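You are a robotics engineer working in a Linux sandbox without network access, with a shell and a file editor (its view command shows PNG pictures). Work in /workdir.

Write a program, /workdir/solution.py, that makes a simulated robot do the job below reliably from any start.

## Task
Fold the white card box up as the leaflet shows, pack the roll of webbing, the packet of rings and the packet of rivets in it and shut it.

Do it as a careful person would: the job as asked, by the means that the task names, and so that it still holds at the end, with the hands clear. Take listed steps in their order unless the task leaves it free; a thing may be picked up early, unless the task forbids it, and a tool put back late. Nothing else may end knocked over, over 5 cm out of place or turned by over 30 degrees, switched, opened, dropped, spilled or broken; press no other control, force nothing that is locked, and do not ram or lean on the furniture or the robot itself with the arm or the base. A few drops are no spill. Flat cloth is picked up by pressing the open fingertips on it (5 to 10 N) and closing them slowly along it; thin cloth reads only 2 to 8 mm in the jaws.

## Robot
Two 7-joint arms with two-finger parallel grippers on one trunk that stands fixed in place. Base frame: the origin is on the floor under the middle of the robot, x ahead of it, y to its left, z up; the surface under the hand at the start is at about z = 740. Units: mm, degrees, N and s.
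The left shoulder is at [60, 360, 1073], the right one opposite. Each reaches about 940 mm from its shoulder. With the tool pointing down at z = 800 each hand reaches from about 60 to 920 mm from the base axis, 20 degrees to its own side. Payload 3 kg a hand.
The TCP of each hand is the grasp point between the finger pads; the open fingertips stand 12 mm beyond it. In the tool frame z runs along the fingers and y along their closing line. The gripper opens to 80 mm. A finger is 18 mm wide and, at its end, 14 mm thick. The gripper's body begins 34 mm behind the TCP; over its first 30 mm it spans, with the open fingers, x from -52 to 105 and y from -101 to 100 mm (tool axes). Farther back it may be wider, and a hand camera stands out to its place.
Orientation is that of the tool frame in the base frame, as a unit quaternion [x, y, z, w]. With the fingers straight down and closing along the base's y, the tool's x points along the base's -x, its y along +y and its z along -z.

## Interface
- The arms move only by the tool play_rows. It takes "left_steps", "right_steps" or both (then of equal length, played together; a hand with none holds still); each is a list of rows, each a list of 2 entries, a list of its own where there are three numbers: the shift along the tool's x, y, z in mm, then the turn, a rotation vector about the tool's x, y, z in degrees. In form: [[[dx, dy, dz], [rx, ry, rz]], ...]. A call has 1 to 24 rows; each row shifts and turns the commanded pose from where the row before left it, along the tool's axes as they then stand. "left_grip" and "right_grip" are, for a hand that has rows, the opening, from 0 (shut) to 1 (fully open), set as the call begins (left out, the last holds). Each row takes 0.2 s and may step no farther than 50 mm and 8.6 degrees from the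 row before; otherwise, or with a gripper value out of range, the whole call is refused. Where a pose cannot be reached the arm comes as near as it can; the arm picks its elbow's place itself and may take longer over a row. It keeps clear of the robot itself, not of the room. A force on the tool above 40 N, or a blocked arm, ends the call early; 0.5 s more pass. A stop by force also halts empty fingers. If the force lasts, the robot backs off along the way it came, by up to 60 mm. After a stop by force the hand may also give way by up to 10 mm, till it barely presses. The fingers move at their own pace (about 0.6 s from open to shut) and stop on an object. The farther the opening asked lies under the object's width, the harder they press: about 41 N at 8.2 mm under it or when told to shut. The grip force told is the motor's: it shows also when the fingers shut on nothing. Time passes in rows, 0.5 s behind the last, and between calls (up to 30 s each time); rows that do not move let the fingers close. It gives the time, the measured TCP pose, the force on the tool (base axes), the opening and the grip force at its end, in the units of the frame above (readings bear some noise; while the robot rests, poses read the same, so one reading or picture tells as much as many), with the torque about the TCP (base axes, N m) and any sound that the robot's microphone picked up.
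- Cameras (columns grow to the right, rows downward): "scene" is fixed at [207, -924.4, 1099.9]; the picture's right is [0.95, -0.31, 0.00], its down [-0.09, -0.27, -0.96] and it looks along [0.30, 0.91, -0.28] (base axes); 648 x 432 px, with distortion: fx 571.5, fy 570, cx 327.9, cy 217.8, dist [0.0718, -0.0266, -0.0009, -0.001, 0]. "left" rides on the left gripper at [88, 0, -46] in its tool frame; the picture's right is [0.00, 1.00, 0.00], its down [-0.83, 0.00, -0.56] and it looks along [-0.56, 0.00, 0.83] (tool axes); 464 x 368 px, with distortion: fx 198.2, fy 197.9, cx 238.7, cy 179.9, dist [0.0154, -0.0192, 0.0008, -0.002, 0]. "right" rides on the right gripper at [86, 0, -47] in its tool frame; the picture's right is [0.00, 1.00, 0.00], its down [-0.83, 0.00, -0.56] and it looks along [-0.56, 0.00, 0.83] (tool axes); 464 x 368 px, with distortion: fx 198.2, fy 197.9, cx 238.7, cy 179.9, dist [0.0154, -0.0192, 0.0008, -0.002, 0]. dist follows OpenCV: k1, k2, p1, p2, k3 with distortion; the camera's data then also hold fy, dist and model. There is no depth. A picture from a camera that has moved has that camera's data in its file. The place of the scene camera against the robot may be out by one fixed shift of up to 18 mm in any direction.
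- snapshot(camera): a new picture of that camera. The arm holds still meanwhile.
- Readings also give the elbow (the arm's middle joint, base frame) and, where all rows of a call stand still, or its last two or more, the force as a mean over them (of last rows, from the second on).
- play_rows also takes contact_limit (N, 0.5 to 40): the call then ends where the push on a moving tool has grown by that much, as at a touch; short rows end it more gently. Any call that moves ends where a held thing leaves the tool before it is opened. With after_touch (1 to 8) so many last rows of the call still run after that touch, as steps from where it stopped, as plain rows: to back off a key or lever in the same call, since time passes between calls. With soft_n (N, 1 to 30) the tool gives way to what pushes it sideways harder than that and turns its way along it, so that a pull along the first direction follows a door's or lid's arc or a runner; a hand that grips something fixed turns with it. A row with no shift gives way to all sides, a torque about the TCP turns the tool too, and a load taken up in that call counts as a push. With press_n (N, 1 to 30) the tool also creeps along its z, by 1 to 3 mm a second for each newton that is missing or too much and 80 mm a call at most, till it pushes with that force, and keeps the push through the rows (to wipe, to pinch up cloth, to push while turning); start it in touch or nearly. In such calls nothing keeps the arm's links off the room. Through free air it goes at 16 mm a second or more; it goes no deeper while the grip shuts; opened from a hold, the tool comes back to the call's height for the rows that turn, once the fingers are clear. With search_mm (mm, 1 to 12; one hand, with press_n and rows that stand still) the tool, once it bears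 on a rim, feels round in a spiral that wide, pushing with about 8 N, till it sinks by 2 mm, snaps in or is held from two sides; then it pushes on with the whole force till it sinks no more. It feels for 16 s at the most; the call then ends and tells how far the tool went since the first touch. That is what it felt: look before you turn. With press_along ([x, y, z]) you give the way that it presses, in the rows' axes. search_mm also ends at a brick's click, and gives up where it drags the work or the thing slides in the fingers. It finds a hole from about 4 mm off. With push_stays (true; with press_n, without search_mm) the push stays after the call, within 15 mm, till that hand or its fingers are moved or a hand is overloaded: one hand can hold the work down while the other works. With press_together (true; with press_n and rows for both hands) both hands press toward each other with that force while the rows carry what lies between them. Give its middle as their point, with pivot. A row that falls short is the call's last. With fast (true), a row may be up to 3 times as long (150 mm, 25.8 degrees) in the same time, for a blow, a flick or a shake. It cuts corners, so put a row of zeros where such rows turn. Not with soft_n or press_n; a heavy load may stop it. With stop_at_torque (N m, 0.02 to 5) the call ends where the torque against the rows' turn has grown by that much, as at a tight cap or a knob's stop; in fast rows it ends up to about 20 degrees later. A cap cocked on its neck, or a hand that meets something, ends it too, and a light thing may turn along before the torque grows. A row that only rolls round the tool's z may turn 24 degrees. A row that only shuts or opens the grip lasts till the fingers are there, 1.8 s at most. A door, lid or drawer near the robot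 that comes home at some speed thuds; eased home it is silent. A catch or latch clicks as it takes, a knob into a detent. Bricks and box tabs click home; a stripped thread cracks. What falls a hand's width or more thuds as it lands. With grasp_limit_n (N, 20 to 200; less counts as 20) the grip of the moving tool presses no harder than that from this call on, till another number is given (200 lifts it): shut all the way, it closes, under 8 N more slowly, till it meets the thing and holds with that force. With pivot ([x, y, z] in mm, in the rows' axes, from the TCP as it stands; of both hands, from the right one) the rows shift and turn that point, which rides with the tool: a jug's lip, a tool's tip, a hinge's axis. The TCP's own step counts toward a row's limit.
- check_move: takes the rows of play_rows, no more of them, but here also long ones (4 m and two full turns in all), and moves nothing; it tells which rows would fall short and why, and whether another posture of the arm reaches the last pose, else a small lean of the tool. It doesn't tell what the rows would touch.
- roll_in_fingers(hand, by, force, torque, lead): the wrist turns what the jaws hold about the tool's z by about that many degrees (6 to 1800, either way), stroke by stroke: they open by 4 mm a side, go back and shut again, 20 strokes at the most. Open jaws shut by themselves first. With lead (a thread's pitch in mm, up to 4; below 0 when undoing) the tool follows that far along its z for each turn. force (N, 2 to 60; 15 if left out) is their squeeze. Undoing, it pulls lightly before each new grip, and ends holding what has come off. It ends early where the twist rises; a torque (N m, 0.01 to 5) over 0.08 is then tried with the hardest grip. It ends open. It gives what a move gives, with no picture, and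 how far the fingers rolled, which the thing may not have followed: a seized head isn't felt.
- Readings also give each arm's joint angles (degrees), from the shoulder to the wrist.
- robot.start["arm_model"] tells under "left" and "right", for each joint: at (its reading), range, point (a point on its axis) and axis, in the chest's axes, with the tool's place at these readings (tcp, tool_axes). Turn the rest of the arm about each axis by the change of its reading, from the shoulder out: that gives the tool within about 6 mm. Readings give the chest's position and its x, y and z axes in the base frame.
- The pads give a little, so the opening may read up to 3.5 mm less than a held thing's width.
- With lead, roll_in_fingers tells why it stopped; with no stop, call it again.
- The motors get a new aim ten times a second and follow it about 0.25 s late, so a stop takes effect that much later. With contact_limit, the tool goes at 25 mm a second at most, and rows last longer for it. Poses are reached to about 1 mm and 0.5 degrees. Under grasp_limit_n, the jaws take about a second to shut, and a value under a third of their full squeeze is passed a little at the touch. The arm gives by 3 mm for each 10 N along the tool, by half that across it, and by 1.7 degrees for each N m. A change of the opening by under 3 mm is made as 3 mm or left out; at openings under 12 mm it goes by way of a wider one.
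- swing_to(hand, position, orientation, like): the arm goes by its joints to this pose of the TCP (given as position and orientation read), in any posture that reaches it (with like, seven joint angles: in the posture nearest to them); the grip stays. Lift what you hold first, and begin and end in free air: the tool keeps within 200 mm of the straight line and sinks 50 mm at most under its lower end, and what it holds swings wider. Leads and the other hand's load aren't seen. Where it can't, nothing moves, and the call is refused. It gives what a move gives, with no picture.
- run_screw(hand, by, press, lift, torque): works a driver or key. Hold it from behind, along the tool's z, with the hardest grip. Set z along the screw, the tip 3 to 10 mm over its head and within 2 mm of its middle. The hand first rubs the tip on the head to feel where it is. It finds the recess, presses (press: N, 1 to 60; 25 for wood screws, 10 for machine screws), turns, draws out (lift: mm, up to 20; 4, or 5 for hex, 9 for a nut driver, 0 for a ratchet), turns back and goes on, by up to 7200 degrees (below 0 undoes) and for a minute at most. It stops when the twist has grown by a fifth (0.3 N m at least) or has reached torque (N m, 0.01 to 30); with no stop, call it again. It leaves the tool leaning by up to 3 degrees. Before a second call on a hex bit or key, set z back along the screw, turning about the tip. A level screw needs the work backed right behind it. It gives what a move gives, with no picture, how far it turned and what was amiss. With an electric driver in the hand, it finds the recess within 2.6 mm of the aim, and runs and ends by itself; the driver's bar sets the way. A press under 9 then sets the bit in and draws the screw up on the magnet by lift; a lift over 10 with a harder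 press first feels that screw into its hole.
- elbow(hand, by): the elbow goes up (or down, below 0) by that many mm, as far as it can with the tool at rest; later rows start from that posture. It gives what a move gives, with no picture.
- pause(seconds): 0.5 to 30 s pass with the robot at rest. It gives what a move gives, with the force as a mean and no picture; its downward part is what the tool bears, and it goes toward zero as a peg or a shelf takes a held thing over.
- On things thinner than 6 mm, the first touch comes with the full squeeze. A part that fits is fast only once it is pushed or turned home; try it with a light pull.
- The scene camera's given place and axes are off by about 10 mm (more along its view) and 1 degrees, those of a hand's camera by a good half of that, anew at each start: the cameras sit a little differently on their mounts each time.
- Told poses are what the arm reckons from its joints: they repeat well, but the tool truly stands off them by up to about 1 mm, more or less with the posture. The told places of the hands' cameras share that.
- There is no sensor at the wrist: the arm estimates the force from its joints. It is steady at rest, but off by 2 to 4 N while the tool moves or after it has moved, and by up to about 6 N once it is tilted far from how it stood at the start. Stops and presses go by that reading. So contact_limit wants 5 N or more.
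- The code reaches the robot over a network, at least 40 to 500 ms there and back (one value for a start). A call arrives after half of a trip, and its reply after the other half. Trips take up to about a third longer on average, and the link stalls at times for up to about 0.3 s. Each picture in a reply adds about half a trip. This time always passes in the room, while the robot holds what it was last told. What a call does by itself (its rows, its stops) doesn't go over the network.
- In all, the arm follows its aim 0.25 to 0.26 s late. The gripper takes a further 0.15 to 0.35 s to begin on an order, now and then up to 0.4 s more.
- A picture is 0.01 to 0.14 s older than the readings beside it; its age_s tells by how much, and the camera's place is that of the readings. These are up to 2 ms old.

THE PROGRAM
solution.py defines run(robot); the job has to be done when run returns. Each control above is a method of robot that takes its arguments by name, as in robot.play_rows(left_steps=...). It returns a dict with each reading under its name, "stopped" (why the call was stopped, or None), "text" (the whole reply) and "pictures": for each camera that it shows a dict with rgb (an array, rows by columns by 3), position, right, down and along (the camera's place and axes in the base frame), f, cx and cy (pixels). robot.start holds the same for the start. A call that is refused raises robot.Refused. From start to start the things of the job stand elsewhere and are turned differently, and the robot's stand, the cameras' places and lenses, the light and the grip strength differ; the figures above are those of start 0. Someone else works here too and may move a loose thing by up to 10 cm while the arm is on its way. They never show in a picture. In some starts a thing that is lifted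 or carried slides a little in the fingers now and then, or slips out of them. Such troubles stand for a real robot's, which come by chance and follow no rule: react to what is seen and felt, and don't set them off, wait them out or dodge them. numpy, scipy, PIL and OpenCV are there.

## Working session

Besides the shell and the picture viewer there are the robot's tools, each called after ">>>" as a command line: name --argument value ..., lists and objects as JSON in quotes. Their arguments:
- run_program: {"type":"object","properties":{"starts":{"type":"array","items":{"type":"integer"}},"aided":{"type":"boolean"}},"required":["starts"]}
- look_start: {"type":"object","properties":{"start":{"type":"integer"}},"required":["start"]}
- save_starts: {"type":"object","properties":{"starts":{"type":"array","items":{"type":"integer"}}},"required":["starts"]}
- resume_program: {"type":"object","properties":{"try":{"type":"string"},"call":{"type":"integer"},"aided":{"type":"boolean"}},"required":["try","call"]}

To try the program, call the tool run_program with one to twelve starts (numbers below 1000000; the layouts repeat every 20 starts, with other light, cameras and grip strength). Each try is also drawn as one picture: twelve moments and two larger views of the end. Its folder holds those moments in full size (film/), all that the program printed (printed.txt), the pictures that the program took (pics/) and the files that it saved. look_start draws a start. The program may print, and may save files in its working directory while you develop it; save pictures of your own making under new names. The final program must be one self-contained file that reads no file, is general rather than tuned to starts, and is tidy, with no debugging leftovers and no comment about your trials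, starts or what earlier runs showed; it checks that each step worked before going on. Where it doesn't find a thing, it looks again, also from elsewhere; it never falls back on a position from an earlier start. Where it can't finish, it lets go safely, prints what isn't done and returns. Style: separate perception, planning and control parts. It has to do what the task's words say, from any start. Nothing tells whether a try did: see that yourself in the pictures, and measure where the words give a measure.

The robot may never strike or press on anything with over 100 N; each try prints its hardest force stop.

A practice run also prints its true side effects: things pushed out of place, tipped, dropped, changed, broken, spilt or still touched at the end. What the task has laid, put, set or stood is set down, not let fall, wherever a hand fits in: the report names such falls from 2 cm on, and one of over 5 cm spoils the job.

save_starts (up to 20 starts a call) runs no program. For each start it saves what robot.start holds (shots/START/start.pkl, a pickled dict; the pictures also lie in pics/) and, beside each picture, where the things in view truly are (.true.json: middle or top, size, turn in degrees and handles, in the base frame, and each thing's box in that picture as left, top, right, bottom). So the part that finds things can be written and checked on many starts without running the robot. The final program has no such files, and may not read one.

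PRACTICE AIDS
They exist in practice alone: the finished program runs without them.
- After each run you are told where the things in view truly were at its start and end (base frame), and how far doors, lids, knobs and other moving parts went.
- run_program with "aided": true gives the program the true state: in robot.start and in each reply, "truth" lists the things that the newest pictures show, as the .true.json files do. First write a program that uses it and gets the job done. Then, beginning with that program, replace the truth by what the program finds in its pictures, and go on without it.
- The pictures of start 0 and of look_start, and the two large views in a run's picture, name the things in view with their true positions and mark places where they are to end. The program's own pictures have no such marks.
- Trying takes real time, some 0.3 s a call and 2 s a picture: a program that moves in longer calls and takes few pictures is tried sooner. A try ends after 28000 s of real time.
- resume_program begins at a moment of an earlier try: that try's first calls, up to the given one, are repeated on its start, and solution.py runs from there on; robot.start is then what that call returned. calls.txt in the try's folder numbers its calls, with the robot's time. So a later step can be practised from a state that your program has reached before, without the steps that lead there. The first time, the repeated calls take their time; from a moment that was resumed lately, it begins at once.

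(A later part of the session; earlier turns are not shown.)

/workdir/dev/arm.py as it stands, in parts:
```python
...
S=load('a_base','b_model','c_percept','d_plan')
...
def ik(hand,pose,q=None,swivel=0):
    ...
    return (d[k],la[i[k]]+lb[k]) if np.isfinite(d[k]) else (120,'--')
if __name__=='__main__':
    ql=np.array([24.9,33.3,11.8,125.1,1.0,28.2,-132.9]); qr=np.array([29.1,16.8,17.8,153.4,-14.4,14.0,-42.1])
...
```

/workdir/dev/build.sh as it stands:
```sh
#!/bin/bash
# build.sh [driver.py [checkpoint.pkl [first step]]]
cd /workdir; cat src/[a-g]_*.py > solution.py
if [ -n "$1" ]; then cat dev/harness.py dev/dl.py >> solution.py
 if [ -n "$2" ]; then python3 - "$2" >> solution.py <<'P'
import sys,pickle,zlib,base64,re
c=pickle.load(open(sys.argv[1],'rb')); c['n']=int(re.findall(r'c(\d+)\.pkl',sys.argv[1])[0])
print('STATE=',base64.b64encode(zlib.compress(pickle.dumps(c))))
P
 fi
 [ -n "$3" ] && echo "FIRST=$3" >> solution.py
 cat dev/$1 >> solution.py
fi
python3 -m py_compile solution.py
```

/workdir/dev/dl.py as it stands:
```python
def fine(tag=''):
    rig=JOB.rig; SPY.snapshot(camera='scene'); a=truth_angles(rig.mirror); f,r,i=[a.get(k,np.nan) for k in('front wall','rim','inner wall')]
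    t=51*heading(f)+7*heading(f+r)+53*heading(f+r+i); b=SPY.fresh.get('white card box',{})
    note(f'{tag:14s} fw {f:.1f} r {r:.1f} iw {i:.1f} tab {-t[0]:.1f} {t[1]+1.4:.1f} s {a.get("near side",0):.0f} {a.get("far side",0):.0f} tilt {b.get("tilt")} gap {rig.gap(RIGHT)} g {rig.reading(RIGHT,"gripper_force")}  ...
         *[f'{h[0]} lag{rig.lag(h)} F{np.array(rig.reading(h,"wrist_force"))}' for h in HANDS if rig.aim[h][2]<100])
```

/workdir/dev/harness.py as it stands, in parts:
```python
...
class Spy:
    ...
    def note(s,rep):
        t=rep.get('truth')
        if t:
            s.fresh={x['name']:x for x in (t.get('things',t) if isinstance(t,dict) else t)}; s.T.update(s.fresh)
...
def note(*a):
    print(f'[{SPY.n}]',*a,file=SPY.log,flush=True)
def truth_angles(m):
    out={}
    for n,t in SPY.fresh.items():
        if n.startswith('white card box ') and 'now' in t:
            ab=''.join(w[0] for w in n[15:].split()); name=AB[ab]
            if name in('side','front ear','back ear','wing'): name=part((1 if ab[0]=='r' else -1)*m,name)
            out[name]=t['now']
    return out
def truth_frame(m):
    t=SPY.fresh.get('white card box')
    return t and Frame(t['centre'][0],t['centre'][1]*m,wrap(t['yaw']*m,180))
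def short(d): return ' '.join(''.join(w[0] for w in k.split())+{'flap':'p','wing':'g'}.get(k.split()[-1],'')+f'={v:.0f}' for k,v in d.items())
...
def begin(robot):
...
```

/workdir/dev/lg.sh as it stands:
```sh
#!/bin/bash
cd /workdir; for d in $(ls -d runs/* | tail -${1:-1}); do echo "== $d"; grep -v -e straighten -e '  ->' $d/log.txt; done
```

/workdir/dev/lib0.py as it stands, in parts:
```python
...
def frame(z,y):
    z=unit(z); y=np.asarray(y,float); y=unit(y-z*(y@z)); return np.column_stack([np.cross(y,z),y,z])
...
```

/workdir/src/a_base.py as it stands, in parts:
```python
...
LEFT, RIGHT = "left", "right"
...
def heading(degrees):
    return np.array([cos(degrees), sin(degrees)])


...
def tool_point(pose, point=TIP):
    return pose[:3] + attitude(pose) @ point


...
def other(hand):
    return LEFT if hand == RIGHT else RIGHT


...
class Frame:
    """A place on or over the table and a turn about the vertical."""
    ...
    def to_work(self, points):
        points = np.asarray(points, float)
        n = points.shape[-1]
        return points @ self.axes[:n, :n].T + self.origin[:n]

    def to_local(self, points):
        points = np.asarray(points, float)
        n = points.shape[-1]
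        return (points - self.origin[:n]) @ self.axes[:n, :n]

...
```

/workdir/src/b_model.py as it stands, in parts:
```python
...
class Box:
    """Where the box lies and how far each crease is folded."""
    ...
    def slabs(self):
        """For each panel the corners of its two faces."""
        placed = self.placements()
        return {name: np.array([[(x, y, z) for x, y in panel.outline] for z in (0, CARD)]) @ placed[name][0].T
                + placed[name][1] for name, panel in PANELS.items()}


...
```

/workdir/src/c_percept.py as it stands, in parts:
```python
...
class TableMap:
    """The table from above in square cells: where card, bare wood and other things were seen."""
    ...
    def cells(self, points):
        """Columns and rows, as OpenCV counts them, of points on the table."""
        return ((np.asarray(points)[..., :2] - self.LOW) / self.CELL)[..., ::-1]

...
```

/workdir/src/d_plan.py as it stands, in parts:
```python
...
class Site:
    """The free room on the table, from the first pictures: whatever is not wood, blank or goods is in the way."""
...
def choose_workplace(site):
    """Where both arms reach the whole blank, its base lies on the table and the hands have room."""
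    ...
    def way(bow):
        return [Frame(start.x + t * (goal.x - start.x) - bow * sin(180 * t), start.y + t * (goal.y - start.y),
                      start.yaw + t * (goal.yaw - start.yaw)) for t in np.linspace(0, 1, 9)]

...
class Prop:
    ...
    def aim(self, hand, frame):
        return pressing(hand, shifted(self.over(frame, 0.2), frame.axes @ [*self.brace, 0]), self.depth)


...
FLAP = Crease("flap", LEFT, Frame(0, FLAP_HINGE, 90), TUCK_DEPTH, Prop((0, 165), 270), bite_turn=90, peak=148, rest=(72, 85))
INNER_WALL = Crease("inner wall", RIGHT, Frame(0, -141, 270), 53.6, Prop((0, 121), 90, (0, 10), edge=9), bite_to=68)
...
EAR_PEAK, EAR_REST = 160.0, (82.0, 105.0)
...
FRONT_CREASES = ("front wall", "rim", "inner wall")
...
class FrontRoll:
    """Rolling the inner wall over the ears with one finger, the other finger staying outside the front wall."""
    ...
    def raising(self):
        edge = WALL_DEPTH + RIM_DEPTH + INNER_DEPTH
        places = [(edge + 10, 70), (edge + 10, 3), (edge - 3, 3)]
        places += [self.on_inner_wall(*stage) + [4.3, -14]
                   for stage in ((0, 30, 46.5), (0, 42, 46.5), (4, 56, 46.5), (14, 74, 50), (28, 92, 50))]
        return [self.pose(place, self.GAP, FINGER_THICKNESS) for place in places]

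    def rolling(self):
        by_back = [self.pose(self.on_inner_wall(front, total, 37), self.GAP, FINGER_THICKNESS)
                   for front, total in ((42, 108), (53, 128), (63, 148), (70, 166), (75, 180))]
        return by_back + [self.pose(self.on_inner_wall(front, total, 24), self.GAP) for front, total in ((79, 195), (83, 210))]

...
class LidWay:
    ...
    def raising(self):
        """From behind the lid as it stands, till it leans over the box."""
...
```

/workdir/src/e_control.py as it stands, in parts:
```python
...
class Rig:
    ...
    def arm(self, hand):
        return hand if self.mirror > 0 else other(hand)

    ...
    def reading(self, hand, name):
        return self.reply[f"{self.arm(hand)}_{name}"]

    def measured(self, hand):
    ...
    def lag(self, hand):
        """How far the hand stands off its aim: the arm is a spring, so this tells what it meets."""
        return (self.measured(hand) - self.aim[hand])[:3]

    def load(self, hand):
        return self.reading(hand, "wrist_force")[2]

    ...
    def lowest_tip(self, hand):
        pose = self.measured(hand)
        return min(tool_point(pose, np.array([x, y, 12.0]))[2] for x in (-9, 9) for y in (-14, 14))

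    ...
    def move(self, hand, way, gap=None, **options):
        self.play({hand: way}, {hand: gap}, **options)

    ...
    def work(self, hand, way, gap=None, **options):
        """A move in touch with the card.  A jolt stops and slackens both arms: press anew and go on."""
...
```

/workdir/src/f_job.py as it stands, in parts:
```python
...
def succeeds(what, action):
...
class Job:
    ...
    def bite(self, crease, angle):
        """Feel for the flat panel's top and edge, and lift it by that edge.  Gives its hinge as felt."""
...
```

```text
truly, at the start (base frame, mm): white card box middle [443.0, -92.0, 741.0], turned -13.0 degrees; roll of webbing middle [371.0, -347.0, 750.0], turned -65.0 degrees; white card box inside top [444.0, -90.0, 743.0], turned -13.0 degrees; packet of rings middle [647.0, -287.0, 750.0], turned 109.0 degrees; packet of rivets middle [655.0, 347.0, 750.0], turned -61.0 degrees; white card box right front ear middle [532.0, -228.0, 741.0], turned to -0.0 degrees (shut 90.0, open 0.0); white card box lid middle [492.0, 122.0, 741.0], turned to 0.0 degrees (shut 90.0, open 0.0); white card box right lid wing middle [597.0, 101.0, 741.0], turned to 0.0 degrees (shut 90.0, open 0.0); white card box lid flap middle [515.0, 222.0, 741.0], turned to 0.0 degrees (shut 90.0, open 0.0); white card box inner wall middle [406.0, -257.0, 741.0], turned to -0.0 degrees (shut 90.0, open 0.0); white card box wall top middle [412.0, -230.0, 741.0], turned to -0.0 degrees (shut 90.0, open 0.0); white card box right side middle [557.0, -118.0, 741.0], turned to 0.0 degrees (shut 90.0, open 0.0); white card box front wall middle [418.0, -202.0, 741.0], turned to -0.0 degrees (shut 90.0, open 0.0); white card box back wall middle [468.0, 17.0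, 741.0], turned to -0.0 degrees (shut 90.0, open 0.0); white card box left lid wing middle [388.0, 149.0, 741.0], turned to 0.0 degrees (shut 90.0, open 0.0); white card box right back ear middle [582.0, -9.0, 741.0], turned to 0.0 degrees (shut 90.0, open 0.0)
truly, at the end (base frame, mm): white card box middle [443.0, -92.0, 741.0], turned -13.0 degrees; roll of webbing middle [371.0, -347.0, 750.0], turned -65.0 degrees; white card box inside top [444.0, -90.0, 743.0], turned -13.0 degrees; packet of rings middle [647.0, -287.0, 750.0], turned 109.0 degrees; packet of rivets middle [655.0, 347.0, 750.0], turned -61.0 degrees; suitcase wheel middle [500.0, -645.0, 746.0], turned -90.0 degrees; axle pin middle [410.0, -670.0, 766.0], turned -90.0 degrees; white card box inner wall middle [406.0, -257.0, 741.0], turned to -0.0 degrees (shut 90.0, open 0.0); suitcase wheel middle [595.0, -645.0, 746.0], turned -90.0 degrees; white card box wall top middle [412.0, -230.0, 741.0], turned to -0.0 degrees (shut 90.0, open 0.0); white card box lid flap middle [515.0, 222.0, 741.0], turned to 0.0 degrees (shut 90.0, open 0.0); white card box right front ear middle [532.0, -228.0, 741.0], turned to -0.0 degrees (shut 90.0, open 0.0); white card box front wall middle [418.0, -202.0, 741.0], turned to -0.0 degrees (shut 90.0, open 0.0)
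truly, parts that move: white card box right front ear turns from 90 (shut) to 0 (open) degrees: -0 at the start, -0 to -0 on the way, -0 at the end; white card box lid turns from 90 (shut) to 0 (open) degrees: 0 at the start, 0 to 0 on the way, 0 at the end; white card box right lid wing turns from 90 (shut) to 0 (open) degrees: 0 at the start, 0 to 0 on the way, 0 at the end; white card box lid flap turns from 90 (shut) to 0 (open) degrees: 0 at the start, 0 to 0 on the way, 0 at the end; white card box inner wall turns from 90 (shut) to 0 (open) degrees: -0 at the start, -0 to -0 on the way, -0 at the end; white card box wall top turns from 90 (shut) to 0 (open) degrees: -0 at the start, -0 to -0 on the way, -0 at the end; white card box right side turns from 90 (shut) to 0 (open) degrees: 0 at the start, 0 to 0 on the way, 0 at the end; white card box front wall turns from 90 (shut) to 0 (open) degrees: -0 at the start, -0 to -0 on the way, -0 at the end

start 15: the program ran to its end; ended at 33 s after 20 calls; force stops 0; side effects: none; picture: runs/086_start15/film.png
truly, at the start (base frame, mm): white card box middle [533.0, -4.0, 741.0], turned 160.0 degrees; roll of webbing middle [356.0, -403.0, 750.0], turned -54.0 degrees; white card box inside top [533.0, -6.0, 743.0], turned 160.0 degrees; packet of rings middle [664.0, -359.0, 750.0], turned 77.0 degrees; packet of rivets middle [402.0, 214.0, 750.0], turned 110.0 degrees; white card box lid flap middle [422.0, -306.0, 741.0], turned to 0.0 degrees (shut 90.0, open 0.0); white card box left lid wing middle [557.0, -250.0, 741.0], turned to 0.0 degrees (shut 90.0, open 0.0); white card box right side middle [423.0, 36.0, 741.0], turned to 0.0 degrees (shut 90.0, open 0.0); white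 card box lid middle [458.0, -210.0, 741.0], turned to 0.0 degrees (shut 90.0, open 0.0); white card box right front ear middle [462.0, 142.0, 741.0], turned to -0.0 degrees (shut 90.0, open 0.0); white card box right back ear middle [385.0, -69.0, 741.0], turned to 0.0 degrees (shut 90.0, open 0.0); white card box front wall middle [572.0, 101.0, 741.0], turned to -0.0 degrees (shut 90.0, open 0.0); white card box back wall middle [495.0, -110.0, 741.0], turned to -0.0 degrees (shut 90.0, open 0.0); white card box left back ear middle [605.0, -149.0, 741.0], turned to 0.0 degrees (shut 90.0, open 0.0); white card box wall top middle [582.0, 128.0, 741.0], turned to -0.0 degrees (shut 90.0, open 0.0); white card box right lid wing middle [356.0, -176.0, 741.0], turned to 0.0 degrees (shut 90.0, open 0.0)
truly, at the end (base frame, mm): white card box middle [533.0, -4.0, 741.0], turned 160.0 degrees; roll of webbing middle [356.0, -403.0, 750.0], turned -54.0 degrees; white card box inside top [533.0, -6.0, 743.0], turned 160.0 degrees; packet of rings middle [664.0, -359.0, 750.0], turned 77.0 degrees; packet of rivets middle [402.0, 214.0, 750.0], turned 110.0 degrees; white card box lid flap middle [422.0, -306.0, 741.0], turned to 0.0 degrees (shut 90.0, open 0.0); white card box left lid wing middle [557.0, -250.0, 741.0], turned to 0.0 degrees (shut 90.0, open 0.0); axle pin middle [460.0, -720.0, 766.0], turned -90.0 degrees; suitcase wheel middle [550.0, -695.0, 746.0], turned -90.0 degrees; white card box lid middle [458.0, -210.0, 741.0], turned to 0.0 degrees (shut 90.0, open 0.0)
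truly, parts that move: white card box lid flap turns from 90 (shut) to 0 (open) degrees: 0 at the start, 0 to 0 on the way, 0 at the end; white card box left lid wing turns from 90 (shut) to 0 (open) degrees: 0 at the start, 0 to 0 on the way, 0 at the end; white card box right side turns from 90 (shut) to 0 (open) degrees: 0 at the start, 0 to 0 on the way, 0 at the end; white card box lid turns from 90 (shut) to 0 (open) degrees: 0 at the start, 0 to 0 on the way, 0 at the end; white card box right front ear turns from 90 (shut) to 0 (open) degrees: -0 at the start, -0 to -0 on the way, -0 at the end; white card box right back ear turns from 90 (shut) to 0 (open) degrees: 0 at the start, 0 to 0 on the way, 0 at the end; white card box front wall turns from 90 (shut) to 0 (open) degrees: -0 at the start, -0 to -0 on the way, -0 at the end; white card box back wall turns from 90 (shut) to 0 (open) degrees: -0 at the start, -0 to -0 on the way, -0 at the end

start 16: the program ran to its end; ended at 35 s after 20 calls; force stops 0; side effects: none; picture: runs/086_start16/film.png
truly, at the start (base frame, mm): white card box middle [429.0, -54.0, 741.0], turned -14.0 degrees; roll of webbing middle [289.0, -289.0, 750.0], turned 170.0 degrees; white card box inside top [429.0, -52.0, 743.0], turned -14.0 degrees; packet of rings middle [438.0, -355.0, 750.0], turned 63.0 degrees; packet of rivets middle [504.0, 378.0, 750.0], turned -41.0 degrees; white card box inner wall middle [387.0, -218.0, 741.0], turned to -0.0 degrees (shut 90.0, open 0.0); white card box wall top middle [394.0, -190.0, 741.0], turned to -0.0 degrees (shut 90.0, open 0.0); white card box lid middle [484.0, 159.0, 741.0], turned to 0.0 degrees (shut 90.0, open 0.0); white card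 box right lid wing middle [588.0, 135.0, 741.0], turned to 0.0 degrees (shut 90.0, open 0.0); leaflet middle [751.0, 107.0, 873.0], turned -77.0 degrees; white card box right front ear middle [514.0, -192.0, 741.0], turned to -0.0 degrees (shut 90.0, open 0.0); white card box front wall middle [401.0, -162.0, 741.0], turned to -0.0 degrees (shut 90.0, open 0.0); white card box lid flap middle [509.0, 258.0, 741.0], turned to 0.0 degrees (shut 90.0, open 0.0); white card box back wall middle [457.0, 55.0, 741.0], turned to -0.0 degrees (shut 90.0, open 0.0); white card box right back ear middle [570.0, 25.0, 741.0], turned to 0.0 degrees (shut 90.0, open 0.0); white card box left lid wing middle [381.0, 188.0, 741.0], turned to 0.0 degrees (shut 90.0, open 0.0)
truly, at the end (base frame, mm): white card box middle [429.0, -54.0, 741.0], turned -14.0 degrees; roll of webbing middle [289.0, -289.0, 750.0], turned 170.0 degrees; white card box inside top [429.0, -52.0, 743.0], turned -14.0 degrees; packet of rings middle [438.0, -355.0, 750.0], turned 63.0 degrees; packet of rivets middle [504.0, 378.0, 750.0], turned -41.0 degrees; suitcase wheel middle [450.0, -645.0, 746.0], turned -90.0 degrees; suitcase wheel middle [545.0, -645.0, 746.0], turned -90.0 degrees; axle pin middle [360.0, -670.0, 766.0], turned -90.0 degrees; white card box lid flap middle [509.0, 258.0, 741.0], turned to 0.0 degrees (shut 90.0, open 0.0); white card box inner wall middle [387.0, -218.0, 741.0], turned to -0.0 degrees (shut 90.0, open 0.0); white card box wall top middle [394.0, -190.0, 741.0], turned to -0.0 degrees (shut 90.0, open 0.0); white card box right front ear middle [514.0, -192.0, 741.0], turned to -0.0 degrees (shut 90.0, open 0.0); white card box left lid wing middle [381.0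, 188.0, 741.0], turned to 0.0 degrees (shut 90.0, open 0.0)
truly, parts that move: white card box inner wall turns from 90 (shut) to 0 (open) degrees: -0 at the start, -0 to -0 on the way, -0 at the end; white card box wall top turns from 90 (shut) to 0 (open) degrees: -0 at the start, -0 to -0 on the way, -0 at the end; white card box lid turns from 90 (shut) to 0 (open) degrees: 0 at the start, 0 to 0 on the way, 0 at the end; white card box right lid wing turns from 90 (shut) to 0 (open) degrees: 0 at the start, 0 to 0 on the way, 0 at the end; white card box right front ear turns from 90 (shut) to 0 (open) degrees: -0 at the start, -0 to -0 on the way, -0 at the end; white card box front wall turns from 90 (shut) to 0 (open) degrees: -0 at the start, -0 to -0 on the way, -0 at the end; white card box lid flap turns from 90 (shut) to 0 (open) degrees: 0 at the start, 0 to 0 on the way, 0 at the end; white card box back wall turns from 90 (shut) to 0 (open) degrees: -0 at the start, -0 to -0 on the way, -0 at the end
```

>>> run_program --starts '[17,18]' --aided true

```text
start 17: the program ran to its end; ended at 40 s after 20 calls; force stops 0; side effects: none; picture: runs/087_start17/film.png
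truly, at the start (base frame, mm): white card box middle [567.0, 88.0, 741.0], turned 20.0 degrees; roll of webbing middle [618.0, -357.0, 750.0], turned -73.0 degrees; white card box inside top [566.0, 89.0, 743.0], turned 20.0 degrees; packet of rings middle [523.0, -222.0, 750.0], turned -58.0 degrees; packet of rivets middle [713.0, 370.0, 750.0], turned 100.0 degrees; white card box inner wall middle [625.0, -71.0, 741.0], turned to -0.0 degrees (shut 90.0, open 0.0); white card box left front ear middle [496.0, -58.0, 741.0], turned to -0.0 degrees (shut 90.0, open 0.0); white card box wall top middle [615.0, -45.0, 741.0], turned to -0.0 degrees (shut 90.0, open 0.0); white card box front wall middle [605.0, -18.0, 741.0], turned to -0.0 degrees (shut 90.0, open 0.0); white card box right back ear middle [638.0, 233.0, 741.0], turned to 0.0 degrees (shut 90.0, open 0.0); white card box back wall middle [528.0, 193.0, 741.0], turned to -0.0 degrees (shut 90.0, open 0.0); white card box right side middle [676.0, 128.0, 741.0], turned to 0.0 degrees (shut 90.0, open 0.0); white card box right lid wing middle [590.0, 333.0, 741.0], turned to 0.0 degrees (shut 90.0, open 0.0); leaflet middle [866.0, 133.0, 873.0], turned -88.0 degrees; white card box lid middle [491.0, 293.0, 741.0], turned to 0.0 degrees (shut 90.0, open 0.0); white card box left side middle [457.0, 47.0, 741.0], turned to 0.0 degrees (shut 90.0, open 0.0)
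truly, at the end (base frame, mm): white card box middle [567.0, 88.0, 741.0], turned 20.0 degrees; roll of webbing middle [618.0, -357.0, 750.0], turned -73.0 degrees; white card box inside top [566.0, 89.0, 743.0], turned 20.0 degrees; packet of rings middle [523.0, -222.0, 750.0], turned -58.0 degrees; packet of rivets middle [713.0, 370.0, 750.0], turned 100.0 degrees; axle pin middle [460.0, -570.0, 766.0], turned -90.0 degrees; white card box lid flap middle [455.0, 390.0, 741.0], turned to 0.0 degrees (shut 90.0, open 0.0); suitcase wheel middle [550.0, -545.0, 746.0], turned -90.0 degrees; white card box lid middle [491.0, 293.0, 741.0], turned to 0.0 degrees (shut 90.0, open 0.0); white card box right lid wing middle [590.0, 333.0, 741.0], turned to 0.0 degrees (shut 90.0, open 0.0); suitcase wheel middle [645.0, -545.0, 746.0], turned -90.0 degrees; white card box left lid wing middle [389.0, 260.0, 741.0], turned to 0.0 degrees (shut 90.0, open 0.0); white card box back wall middle [528.0, 193.0, 741.0], turned to -0.0 degrees (shut 90.0, open 0.0)
truly, parts that move: white card box inner wall turns from 90 (shut) to 0 (open) degrees: -0 at the start, -0 to -0 on the way, -0 at the end; white card box left front ear turns from 90 (shut) to 0 (open) degrees: -0 at the start, -0 to -0 on the way, -0 at the end; white card box wall top turns from 90 (shut) to 0 (open) degrees: -0 at the start, -0 to -0 on the way, -0 at the end; white card box front wall turns from 90 (shut) to 0 (open) degrees: -0 at the start, -0 to -0 on the way, -0 at the end; white card box right back ear turns from 90 (shut) to 0 (open) degrees: 0 at the start, 0 to 0 on the way, 0 at the end; white card box back wall turns from 90 (shut) to 0 (open) degrees: -0 at the start, -0 to -0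 on the way, -0 at the end; white card box right side turns from 90 (shut) to 0 (open) degrees: 0 at the start, 0 to 0 on the way, 0 at the end; white card box right lid wing turns from 90 (shut) to 0 (open) degrees: 0 at the start, 0 to 0 on the way, 0 at the end

start 18: the program ran to its end; ended at 40 s after 20 calls; force stops 0; side effects: none; picture: runs/087_start18/film.png
truly, at the start (base frame, mm): white card box middle [443.0, -159.0, 741.0], turned 2.0 degrees; roll of webbing middle [356.0, -500.0, 750.0], turned -35.0 degrees; white card box inside top [443.0, -157.0, 743.0], turned 2.0 degrees; packet of rings middle [678.0, -362.0, 750.0], turned -160.0 degrees; packet of rivets middle [409.0, 236.0, 750.0], turned -166.0 degrees; white card box inner wall middle [450.0, -328.0, 741.0], turned to -0.0 degrees (shut 90.0, open 0.0); white card box wall top middle [449.0, -300.0, 741.0], turned to -0.0 degrees (shut 90.0, open 0.0); white card box right front ear middle [564.0, -266.0, 741.0], turned to -0.0 degrees (shut 90.0, open 0.0); white card box front wall middle [447.0, -271.0, 741.0], turned to -0.0 degrees (shut 90.0, open 0.0); white card box right lid wing middle [541.0, 68.0, 741.0], turned to 0.0 degrees (shut 90.0, open 0.0); white card box right back ear middle [555.0, -42.0, 741.0], turned to 0.0 degrees (shut 90.0, open 0.0); white card box lid middle [434.0, 61.0, 741.0], turned to 0.0 degrees (shut 90.0, open 0.0); leaflet middle [782.0, 10.0, 873.0], turned -89.0 degrees; white card box back wall middle [438.0, -46.0, 741.0], turned to -0.0 degrees (shut 90.0, open 0.0); white card box left front ear middle [330.0, -276.0, 741.0], turned to -0.0 degrees (shut 90.0, open 0.0); white card box lid flap middle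 [430.0, 163.0, 741.0], turned to 0.0 degrees (shut 90.0, open 0.0)
truly, at the end (base frame, mm): white card box middle [443.0, -159.0, 741.0], turned 2.0 degrees; roll of webbing middle [356.0, -500.0, 750.0], turned -35.0 degrees; white card box inside top [443.0, -157.0, 743.0], turned 2.0 degrees; packet of rings middle [678.0, -362.0, 750.0], turned -160.0 degrees; packet of rivets middle [409.0, 236.0, 750.0], turned -166.0 degrees; white card box inner wall middle [450.0, -328.0, 741.0], turned to -0.0 degrees (shut 90.0, open 0.0); white card box wall top middle [449.0, -300.0, 741.0], turned to -0.0 degrees (shut 90.0, open 0.0); white card box front wall middle [447.0, -271.0, 741.0], turned to -0.0 degrees (shut 90.0, open 0.0); white card box left front ear middle [330.0, -276.0, 741.0], turned to -0.0 degrees (shut 90.0, open 0.0); white card box right front ear middle [564.0, -266.0, 741.0], turned to -0.0 degrees (shut 90.0, open 0.0); suitcase wheel middle [500.0, -745.0, 746.0], turned -90.0 degrees
truly, parts that move: white card box inner wall turns from 90 (shut) to 0 (open) degrees: -0 at the start, -0 to -0 on the way, -0 at the end; white card box wall top turns from 90 (shut) to 0 (open) degrees: -0 at the start, -0 to -0 on the way, -0 at the end; white card box right front ear turns from 90 (shut) to 0 (open) degrees: -0 at the start, -0 to -0 on the way, -0 at the end; white card box front wall turns from 90 (shut) to 0 (open) degrees: -0 at the start, -0 to -0 on the way, -0 at the end; white card box right lid wing turns from 90 (shut) to 0 (open) degrees: 0 at the start, 0 to 0 on the way, 0 at the end; white card box right back ear turns from 90 (shut) to 0 (open) degrees: 0 at the start, 0 to 0 on the way, 0 at the end; white card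 box lid turns from 90 (shut) to 0 (open) degrees: 0 at the start, 0 to 0 on the way, 0 at the end; white card box back wall turns from 90 (shut) to 0 (open) degrees: -0 at the start, -0 to -0 on the way, -0 at the end
```

```bash
cd /workdir && mkdir -p sites && for d in runs/086_* runs/087_* runs/084_* runs/081_start13 runs/058_start4; do cp $d/c020.pkl sites/${d##*start}.pkl; done; cat > dev/sites.py <<'EOF'
from arm import *
import cv2
def site(n):
    c=pickle.load(open(f'/workdir/sites/{n}.pkl','rb')); s=S.Site.__new__(S.Site); s.map=S.TableMap([]); s._room,s._support=[x.astype(float) for x in c['site']]
    return s,S.Frame(*c['box'][:3]),c
def tile(n,frames=(),polys=()):
    s,f,c=site(n); im=np.full(s._room.shape+(3,),255,np.uint8); im[s._support>0]=(200,225,240); im[s._room<0]=(40,40,40)
    def poly(P,col): cv2.polylines(im,[s.map.cells(P).round().astype(np.int32)],True,col)
    for p in S.Box(f).slabs().values(): poly(p[0],(150,150,150))
    for k,w in enumerate(frames):
        for p in S.Box(w).slabs().values(): poly(p[0],[(255,0,0),(0,150,0),(0,0,255)][k%3])
    for P in polys: poly(P,(200,0,200))
    for v in c['loose'].values(): cv2.circle(im,tuple(s.map.cells(np.array(v[:2])).round().astype(int).tolist()),8,(0,0,220),1)
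    im=np.ascontiguousarray(im[:225,20:380][::-1,::-1]); cv2.putText(im,str(n),(4,20),0,.7,(0,0,255),2); return im
def sheet(T,cols=4):
    T=T+[T[0]*0]*(-len(T)%cols); cv2.imwrite('/workdir/view/a.png',np.vstack([np.hstack(T[i:i+cols]) for i in range(0,len(T),cols)]))
if __name__=='__main__':
    T=[]
    for n in range(20):
        s,f,c=site(n); w=S.choose_workplace(s); print(n,w.x,w.y,w.yaw,end=' | '); T.append(tile(n,[w],[w.to_work(z) for z in S.HAND_ZONE]))
    sheet(T)
EOF
cd dev && python3 sites.py
```

```text
0 445 -105.0 -10.0 | 1 375 -105.0 -5.0 | 2 455 -105.0 -10.0 | 3 445 -105.0 -5.0 | 4 425 -105.0 -10.0 | 5 355 -120.0 -5.0 | 6 370 -105.0 -5.0 | 7 520 -105.0 -10.0 | 8 490 -105.0 -5.0 | 9 370 -105.0 -10.0 | 10 385 -105.0 -10.0 | 11 395 -105.0 -5.0 | 12 465 -105.0 -10.0 | 13 410 -105.0 -10.0 | 14 400 -105.0 -5.0 | 15 450 -105.0 -10.0 | 16 380 -105.0 -5.0 | 17 465 -105.0 -10.0 | 18 400 -105.0 -5.0 | 19 590 -105.0 -10.0 | 
```

View /workdir/view/a.png

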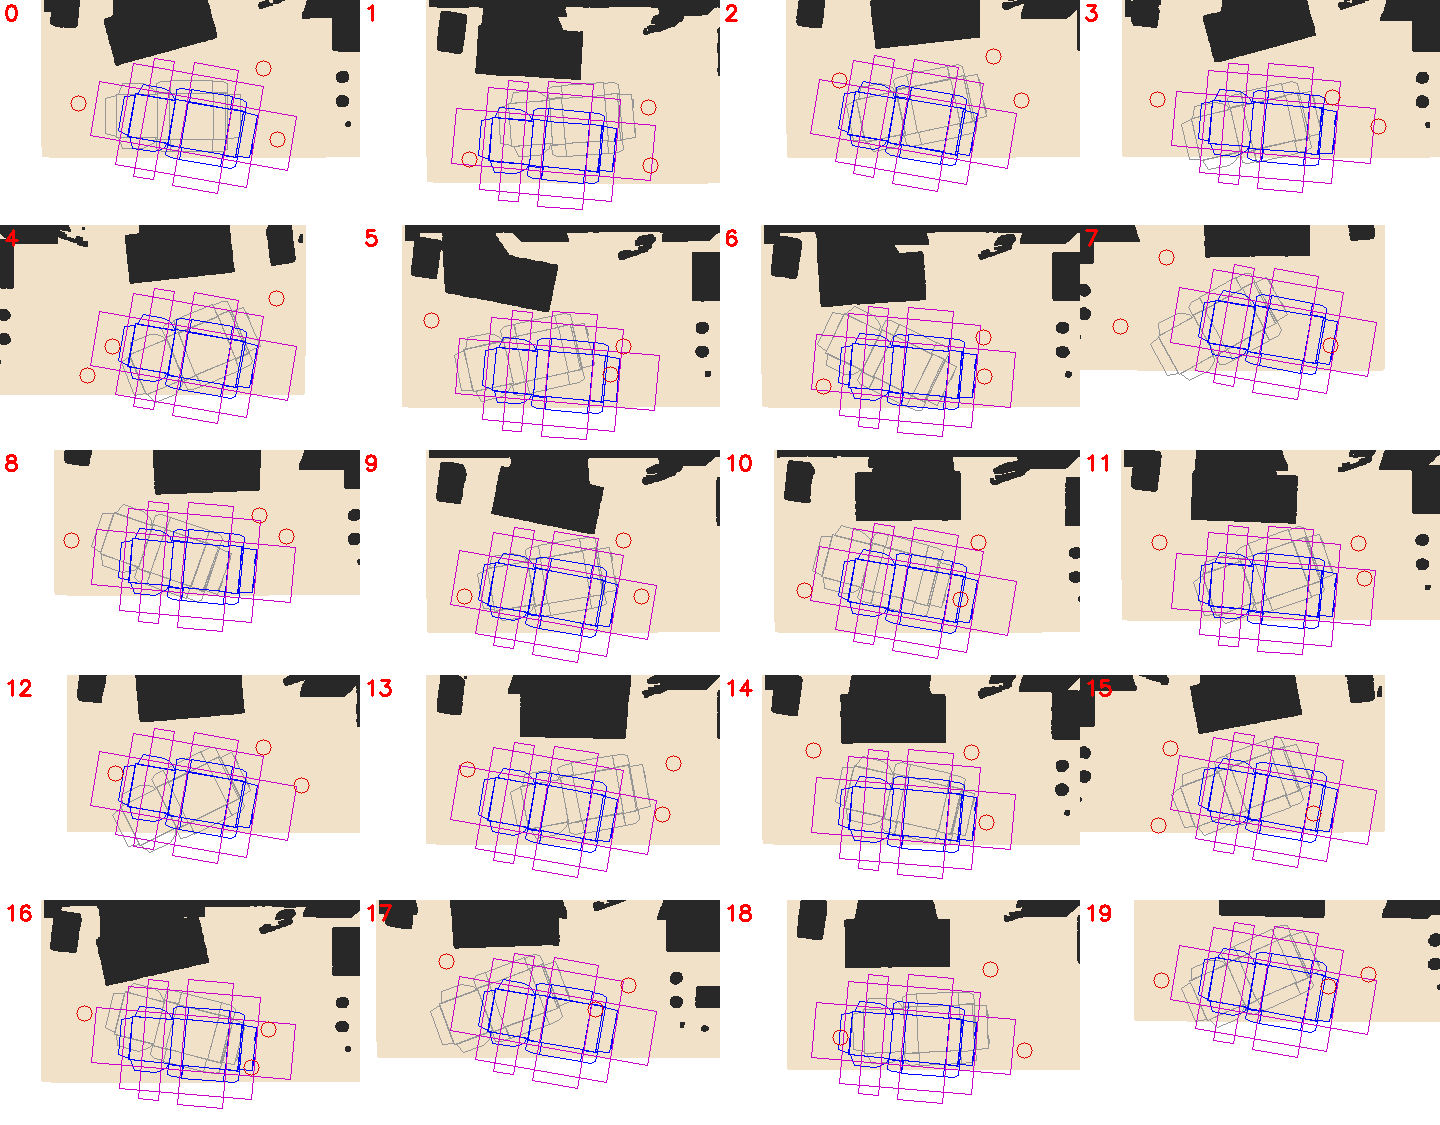

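```bash
cd /workdir/dev && cat > /tmp/t.py <<'EOF'
import sys; sys.path.insert(0,'/workdir/dev')
from arm import *
import arm
print(RG.tolist())
arm.RG[5,0]=-40
for z in (14,25,45,80,122):
    print(z,*[f'{r}:{ik("right",np.array([60+r,-360,z,180,0,0.]))[0][[3,5]].round()}' for r in (260,290,320,350,380,410)])
EOF
python3 /tmp/t.py; cd ..; grep -v -e straighten -e '  ->' -e approach runs/084_start6/log.txt | sed 's/np.float64//g' | cut -c1-150 | head -32;  grep -v -e straighten -e '  ->' -e approach -e elbow -e '=>' runs/084_start7/log.txt | sed 's/np.float64//g' | cut -c1-170 | grep -A14 "== locking"
```

```text
[[-164.0, 164.0], [-99.0, 99.0], [-164.0, 164.0], [6.0, 174.0], [-164.0, 164.0], [-33.0, 179.0], [-209.0, 119.0]]
14 260:[161.   0.] 290:[161.   0.] 320:[161.   0.] 350:[160.   1.] 380:[156.   3.] 410:[151.   6.]
25 260:[165.   0.] 290:[165.   0.] 320:[165.   0.] 350:[162.   2.] 380:[157.   5.] 410:[152.   8.]
45 260:[172.   1.] 290:[172.   1.] 320:[168.   3.] 350:[163.   5.] 380:[158.   8.] 410:[153.  11.]
80 260:[172.  39.] 290:[172.  13.] 320:[170.  11.] 350:[165.  12.] 380:[159.  14.] 410:[154.  17.]
122 260:[172.  90.] 290:[172.  32.] 320:[171.  21.] 350:[165.  21.] 380:[160.  22.] 410:[155.  24.]
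[0] == finding the box
[20] found [396.2 -13.5 -25.3] Frame(x=370, y=-105.0, yaw=-5.0, z=0.0) mirror 1
[20] == drawing the box within reach
[20] first place Frame(x=(396.1626802565505), y=(-13.470013268091643), yaw=(-25.300844837585434), z=(0.0))
[27] picked roll of webbing 51.5 52 Frame(x=(352.9598627148174), y=(-340.64565546364963), yaw=(-0.2375754433175416), z=0.0) 0.9
[34] rides 0.37 8568
[42] picked packet of rings 45.2 46 Frame(x=(509.464372515135), y=(-335.63432133477863), yaw=(128.3028201874272), z=0.0) 0.4
[48] == folding the near side
[59] elbow right [  56.   14.  -18.  137.   30.   41. -141.] [167.0, -247.0, 1359.9]
[60]    => [  93.   24.  -55.  135.   47.   49. -152.] [118.9, -185.9, 1343.0] [ 0.1 -0.1  0. ]
[66] bite near side dz -0.39 z 0.9 then 0.6 resisted 5.3
[67]    left -1.3
[76] inspect t=142 box 399.1 -14.3 -25.8 err 1.1 0.7 0.2 | est ns=9 nfe=1 nbe=1 | true ns=10
[79] second look {'near side': 10, 'near front ear': 0, 'near back ear': 1}
[84] elbow right [  27.   14.   10.  138.   20.   38. -134.] [189.9, -278.0, 1361.1]
[85]    => [ -20.   23.   54.  138.   -8.   37. -114.] [241.9, -355.1, 1344.1] [-0.2 -0.2  0. ]
[91] bite near side dz -0.48 z 0.9 then 0.2 resisted 6.4
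[92]    left 0.3
[100] inspect t=200 box 400.2 -15.3 -26.0 err 1.2 0.7 0.0 | est ns=25 nfe=0 nbe=1 | true ns=25
[103] second look {'near side': 25, 'near front ear': 0, 'near back ear': 0}
[108] elbow right [  18.   14.   18.  138.   16.   38. -131.] [196.9, -288.0, 1360.9]
[109]    => [ -20.   23.   54.  138.   -8.   37. -114.] [241.1, -353.9, 1344.9] [0.9 0.3 0.6]
[123] inspect t=273 box 401.3 -16.9 -26.8 err 0.3 -0.9 0.2 | est ns=92 nfe=-31 nbe=-26 | true ns=92 nbe=-26
[123] == folding the far side
[143] bite far side dz 0.08 z 0.0 then 1.5 resisted 3.7
[144]    left 4.9
[158] inspect t=378 box 366.8 -105.4 -5.4 err -0.2 -0.4 -0.4 | est fs=91 ffe=-26 fbe=-33 | true fs=92 ffe=-25 fbe=-29 ns=90 nfe=-31
[158] == turning the front ears in
[179] inspect t=428 box 367.1 -104.6 -5.4 err 0.1 -0.6 -0.4 | est ns=90 nfe=-31 fs=87 ffe=83 | true fs=88 ffe=84
[196] inspect t=468 box 366.8 -103.2 -5.4 err -0.2 -0.2 -0.4 | est ns=88 nfe=83 fs=87 ffe=83 | true nfe=84
[196] == turning the back ears in
[217] inspect t=524 box 367.0 -104.5 -5.8 err -0.0 -0.5 0.2 | est ns=89 nbe=85 fs=87 fbe=85 | true fbe=85 nbe=84
[136] == locking the front wall
[146] bite inner wall dz 0.14 z 0.9 then 0.1 resisted 4.4
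[147]    left 2.6
[154] rolled         fw 11.4 r 2.1 iw 50.0 tab -80.4 60.5 s 89 88 tilt 0 gap 55.7 g 0.0 clicks 0 l lag[3.4 2.  7.6] F[ 1.4 -5.5 17.6] r lag[-0.2 -0.3 -0.4] F[0.4 1.1 1.2]
[161] inspect t=405 box 517.5 -100.4 -10.6 err -0.5 0.6 0.4 | est fw=7 r=48 iw=5 | true iw=50 fw=11 r=2
[173] rolled         fw 78.0 r 12.8 iw 108.9 tab 39.4 40.4 s 89 89 tilt 0 gap 55.7 g 0.1 clicks 0 l lag[ 2.6 -0.4  7.6] F[ 0.3  0.2 14.6] r lag[ 0.2 -0.3  1.9] F[-1.3  0.
[187] latch 11.7     fw 90.5 r 53.6 iw 122.3 tab 9.4 3.6 s 90 90 tilt 0 gap 11.3 g 11.1 clicks 0 l lag[ 2.5 -0.8  7.6] F[ 1.3  0.2 14.1] r lag[ 3.3 -0.1 11.1] F[ 1.2 -1.2
[191] latch 13.4     fw 90.5 r 56.7 iw 120.5 tab 8.5 3.2 s 91 91 tilt 0 gap 10.6 g 8.9 clicks 0 l lag[ 2.5 -0.8  7.6] F[ 1.2  0.1 14.2] r lag[ 3.7 -0.3 12.5] F[ 1.5  1.2 
[196] latch 14.6     fw 90.4 r 58.6 iw 119.3 tab 7.9 3.0 s 91 91 tilt 0 gap 10.3 g 9.3 clicks 0 l lag[ 2.5 -0.8  7.6] F[ 1.5  0.3 13.9] r lag[ 3.9 -0.3 13.5] F[ 0.8  1.1 
[199] latch 14.6     fw 90.3 r 60.7 iw 117.6 tab 7.7 2.8 s 91 91 tilt 0 gap 10.1 g 8.7 clicks 0 l lag[ 2.5 -0.8  7.6] F[ 1.4  0.2 14. ] r lag[ 4.  -0.3 13.3] F[ 0.6  1.4 
[204] latch 15.8     fw 89.9 r 67.7 iw 110.9 tab 7.8 2.1 s 91 90 tilt 0 gap 10.2 g 8.6 clicks 0 l lag[ 2.5 -0.7  7.6] F[ 1.4  0.2 14. ] r lag[ 4.3 -0.6 13.9] F[ 0.3  1.1 
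[208] latch 16.4     fw 89.7 r 74.9 iw 104.3 tab 7.5 1.3 s 91 90 tilt 0 gap 10.2 g 8.7 clicks 0 l lag[ 2.4 -0.7  7.6] F[ 1.3  0.1 14.1] r lag[ 4.1 -0.5 13.8] F[ 2.8  0.  
[212] latch 17.6     fw 89.6 r 80.4 iw 99.3 tab 7.2 0.6 s 91 90 tilt 0 gap 10.0 g 8.3 clicks 2 l lag[ 2.4 -0.7  7.6] F[ 1.2  0.  14. ] r lag[ 4.3 -0.5 14.5] F[ 3.  -0.1 3
[220] inspect t=508 box 518.0 -100.4 -10.3 err 0.0 0.6 -0.3 | est fw=88 r=80 iw=100 | true r=79 fs=90 ffe=90 iw=100 fw=90 nfe=90
[220] == folding the far wing
```

```bash
cd /workdir && ls runs/084_start7/c1*.pkl; cat > dev/d3.py <<'EOF'
PEEK=0
def where(roll,tag):
    rig=JOB.rig; SPY.snapshot(camera='scene'); a=truth_angles(rig.mirror); f,r,i=[a.get(k,np.nan) for k in FRONT_CREASES]
    root=51*heading(f)+7*heading(f+r)+[0,1.4]; tip=roll.frame.to_local(tool_point(rig.measured(RIGHT),np.array([0,28+14,12.])))[[0,2]]
    d=tip-root; t=f+r+i
    note(f'{tag} fw {f:.0f} r {r:.0f} iw {i:.0f} total {t:.0f} finger {tip} along {d@heading(t):.1f} out {d@heading(t-90):.1f} lag {rig.lag(RIGHT)}')
def run(robot):
    j=begin(robot); rig=j.rig
    roll=FrontRoll(j.bite(INNER_WALL,0)); way=roll.raising()+roll.rolling()
    rig.move(RIGHT,way[:1],roll.GAP); rig.move(RIGHT,way[1:2]); where(roll,'0')
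    for k in range(2,len(way)):
        if k>6: rig.work(RIGHT,[(way[k-1]+way[k])/2],mm=4); where(roll,f'{k}-')
        rig.work(RIGHT,[way[k]],mm=4); where(roll,f'{k} ')
EOF
bash dev/build.sh d3.py runs/084_start7/c136.pkl
```

```text
runs/084_start7/c116.pkl
runs/084_start7/c136.pkl
runs/084_start7/c161.pkl
```

>>> resume_program --try "084_start7" --call 136 --aided true

```text
start 7: the program ran to its end; ended at 407 s after 57 calls; force stops 0; side effects: set box back is still touched; picture: runs/088_start7/film.png
truly, at the start (base frame, mm): white card box middle [582.0, -99.0, 741.0], turned 151.0 degrees; roll of webbing middle [550.0, -554.0, 750.0], turned 112.0 degrees; white card box inside top [581.0, -100.0, 743.0], turned 151.0 degrees; packet of rings middle [828.0, -370.0, 750.0], turned 88.0 degrees; packet of rivets middle [477.0, 284.0, 750.0], turned -169.0 degrees; white card box lid middle [477.0, -291.0, 741.0], turned to 0.0 degrees (shut 90.0, open 0.0); white card box lid flap middle [427.0, -381.0, 741.0], turned to 0.0 degrees (shut 90.0, open 0.0); white card box left lid wing middle [569.0, -346.0, 741.0], turned to 0.0 degrees (shut 90.0, open 0.0); white card box right front ear middle [534.0, 56.0, 741.0], turned to -0.0 degrees (shut 90.0, open 0.0); white card box right lid wing middle [381.0, -243.0, 741.0], turned to 0.0 degrees (shut 90.0, open 0.0); white card box back wall middle [528.0, -197.0, 741.0], turned to -0.0 degrees (shut 90.0, open 0.0); white card box left back ear middle [631.0, -253.0, 741.0], turned to 0.0 degrees (shut 90.0, open 0.0); white card box right side middle [479.0, -43.0, 741.0], turned to 0.0 degrees (shut 90.0, open 0.0); white card box wall top middle [650.0, 25.0, 741.0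], turned to -0.0 degrees (shut 90.0, open 0.0); white card box front wall middle [636.0, -1.0, 741.0], turned to -0.0 degrees (shut 90.0, open 0.0); white card box inner wall middle [664.0, 50.0, 741.0], turned to -0.0 degrees (shut 90.0, open 0.0)
truly, at the end (base frame, mm): white card box middle [518.0, 102.0, 742.0], turned -170.0 degrees; roll of webbing middle [550.0, -554.0, 750.0], turned 112.0 degrees; white card box inside top [519.0, 100.0, 743.0], turned -170.0 degrees; packet of rings middle [828.0, -370.0, 750.0], turned 88.0 degrees; packet of rivets middle [555.0, 392.0, 750.0], turned -169.0 degrees; white card box back wall middle [539.0, -9.0, 741.0], turned to 0.1 degrees (shut 90.0, open 0.0); white card box front wall middle [498.0, 212.0, 742.0], turned to -0.4 degrees (shut 90.0, open 0.0); white card box right front ear middle [441.0, 174.0, 768.0], turned to 84.9 degrees (shut 90.0, open 0.0); white card box inner wall middle [490.0, 257.0, 763.0], turned to 55.2 degrees (shut 90.0, open 0.0); white card box right back ear middle [472.0, 5.0, 767.0], turned to 83.6 degrees (shut 90.0, open 0.0); white card box wall top middle [493.0, 240.0, 742.0], turned to 2.8 degrees (shut 90.0, open 0.0); white card box left back ear middle [597.0, 28.0, 768.0], turned to 83.0 degrees (shut 90.0, open 0.0); white card box left front ear middle [565.0, 198.0, 768.0], turned to 83.5 degrees (shut 90.0, open 0.0); white card box lid middle [558.0, -114.0, 742.0], turned to 0.2 degrees (shut 90.0, open 0.0); white card box right side middle [428.0, 85.0, 767.0], turned to 89.6 degrees (shut 90.0, open 0.0); white card box left side middle [609.0, 118.0, 767.0], turned to 87.6 degrees (shut 90.0, open 0.0)
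truly, parts that move: white card box lid turns from 90 (shut) to 0 (open) degrees: 0 at the start, -0.1 to 0.2 on the way, 0.2 at the end; white card box lid flap turns from 90 (shut) to 0 (open) degrees: 0 at the start, 0 to 0 on the way, 0 at the end; white card box left lid wing turns from 90 (shut) to 0 (open) degrees: 0 at the start, 0 to 0.2 on the way, 0.2 at the end; white card box right front ear turns from 90 (shut) to 0 (open) degrees: -0 at the start, -47.4 to 163.2 on the way, 84.9 at the end; white card box right lid wing turns from 90 (shut) to 0 (open) degrees: 0 at the start, 0 to 0.1 on the way, 0.1 at the end; white card box back wall turns from 90 (shut) to 0 (open) degrees: -0 at the start, -0.2 to 8.3 on the way, 0.1 at the end; white card box left back ear turns from 90 (shut) to 0 (open) degrees: 0 at the start, -52.4 to 159.4 on the way, 83 at the end; white card box right side turns from 90 (shut) to 0 (open) degrees: 0 at the start, 0 to 153.5 on the way, 89.6 at the end
```

```bash
cd /workdir && bash dev/lg.sh | cut -c1-150
```

```text
== runs/088_start7
[139] approach 0.94 [-0.7 -1.   0. ] -0.1
[146] bite inner wall dz 0.09 z 0.9 then 0.3 resisted 4.3
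[147]    left 3.0
[151] 0 fw 1 r 2 iw 24 total 27 finger [118.9   2.3] along 54.3 out 27.5 lag [-0.6 -0.8 -0.7]
[153] 2  fw 1 r 2 iw 24 total 27 finger [105.1   2.2] along 42.0 out 21.4 lag [-0.2 -0.1 -0.8]
[155] 3  fw 1 r 2 iw 24 total 27 finger [103.2   8.3] along 43.1 out 15.1 lag [-0.3  0.1 -1.9]
[157] 4  fw 1 r 4 iw 28 total 34 finger [98.3 17.7] along 41.5 out 10.5 lag [-0.1 -0.5 -0.9]
[159] 5  fw 3 r 8 iw 38 total 49 finger [89.9 29.6] along 39.4 out 8.2 lag [-0.3 -0.8 -1.1]
[161] 6  fw 9 r 11 iw 46 total 66 finger [75.6 49.3] along 41.9 out 1.9 lag [-0.1 -0.5 -1.4]
[163] 7- fw 12 r 13 iw 53 total 78 finger [64.9 57.6] along 43.9 out -1.0 lag [-0.4 -0.2 -0.9]
[165] 7  fw 13 r 15 iw 59 total 87 finger [55.2 64.9] along 48.3 out -3.1 lag [-0.3 -1.2 -1.3]
[167] 8- fw 15 r 16 iw 71 total 102 finger [43.9 70.3] along 53.7 out -0.8 lag [-0.3 -1.  -1.3]
[169] 8  fw 15 r 16 iw 85 total 115 finger [33.1 76.6] along 62.6 out 4.5 lag [-0.5 -1.5 -0.5]
[171] 9- fw 15 r 16 iw 99 total 129 finger [23.  76.8] along 66.1 out 12.4 lag [-0.5 -1.5 -1.1]
[173] 9  fw 13 r 14 iw 110 total 136 finger [13.1 77.5] along 73.4 out 15.1 lag [-0.6 -1.5 -1.1]
[175] 10- fw -0 r 3 iw 55 total 58 finger [ 3.3 75.8] along 33.7 out -86.0 lag [ 0.1 -0.7 -0.8]
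[177] 10  fw -0 r 3 iw 55 total 58 finger [-6.4 73.7] along 26.8 out -93.1 lag [-0.3  0.2 -0.8]
[179] 11- fw -0 r 3 iw 55 total 58 finger [-11.8  69.6] along 20.4 out -95.4 lag [ 0.2 -0.3 -1. ]
[181] 11  fw -0 r 3 iw 55 total 58 finger [-17.5  66.1] along 14.4 out -98.4 lag [-0.4 -0.2 -0.5]
[183] 12- fw -0 r 3 iw 55 total 58 finger [-20.6  61.5] along 8.9 out -98.5 lag [-0.1 -0.4 -1.3]
[185] 12  fw -0 r 3 iw 55 total 58 finger [-23.6  58. ] along 4.3 out -99.2 lag [ 0.2 -0.6 -1. ]
[187] 13- fw -0 r 3 iw 55 total 58 finger [-26.   55.1] along 0.4 out -99.7 lag [-0.5 -0.4 -1.2]
[189] 13  fw -0 r 3 iw 55 total 58 finger [-28.7  52. ] along -3.7 out -100.3 lag [-0.7  0.1 -1.5]
[191] 14- fw -0 r 3 iw 55 total 58 finger [-29.7  49.7] along -6.2 out -99.9 lag [-0.7 -0.1 -1. ]
[193] 14  fw -0 r 3 iw 55 total 58 finger [-30.9  46.9] along -9.2 out -99.5 lag [-0.5 -0.1 -1.1]
```

```bash
cd /workdir
ls runs/084_start19/c3*.pkl runs/084_start7/c*.pkl; cat > dev/d3.py <<'EOF'
PEEK=0
def run(robot):
    j=begin(robot); rig=j.rig; w=rig.work
    def work(hand,way,*a,**k):
        w(hand,way,*a,**k); note(hand,'aim',j.box.frame.to_local(rig.aim[hand][:3]),'lag',rig.lag(hand)@j.box.frame.axes,'tip',round(rig.lowest_tip(hand),1),'F',rig.reading(hand,'wrist_force'),'other',rig.lag(other(hand))@j.box.frame.axes,rig.reading(other(hand),'wrist_force'))
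        SPY.snapshot(camera='scene'); f=truth_frame(rig.mirror); note('     ',f and j.box.frame.to_local(f.origin),short({k:v for k,v in truth_angles(rig.mirror).items() if k in('lid','flap','back wall')}))
    rig.work=work
    succeeds('x',lambda:j.bite(FLAP,0))
EOF
bash dev/build.sh d3.py runs/084_start19/c340.pkl
```

```text
runs/084_start19/c321.pkl
runs/084_start19/c340.pkl
runs/084_start19/c365.pkl
runs/084_start19/c389.pkl
runs/084_start7/c020.pkl
runs/084_start7/c064.pkl
runs/084_start7/c097.pkl
runs/084_start7/c116.pkl
runs/084_start7/c136.pkl
runs/084_start7/c161.pkl
runs/084_start7/c220.pkl
runs/084_start7/c242.pkl
runs/084_start7/c259.pkl
runs/084_start7/c285.pkl
runs/084_start7/c304.pkl
runs/084_start7/c328.pkl
runs/084_start7/c404.pkl
```

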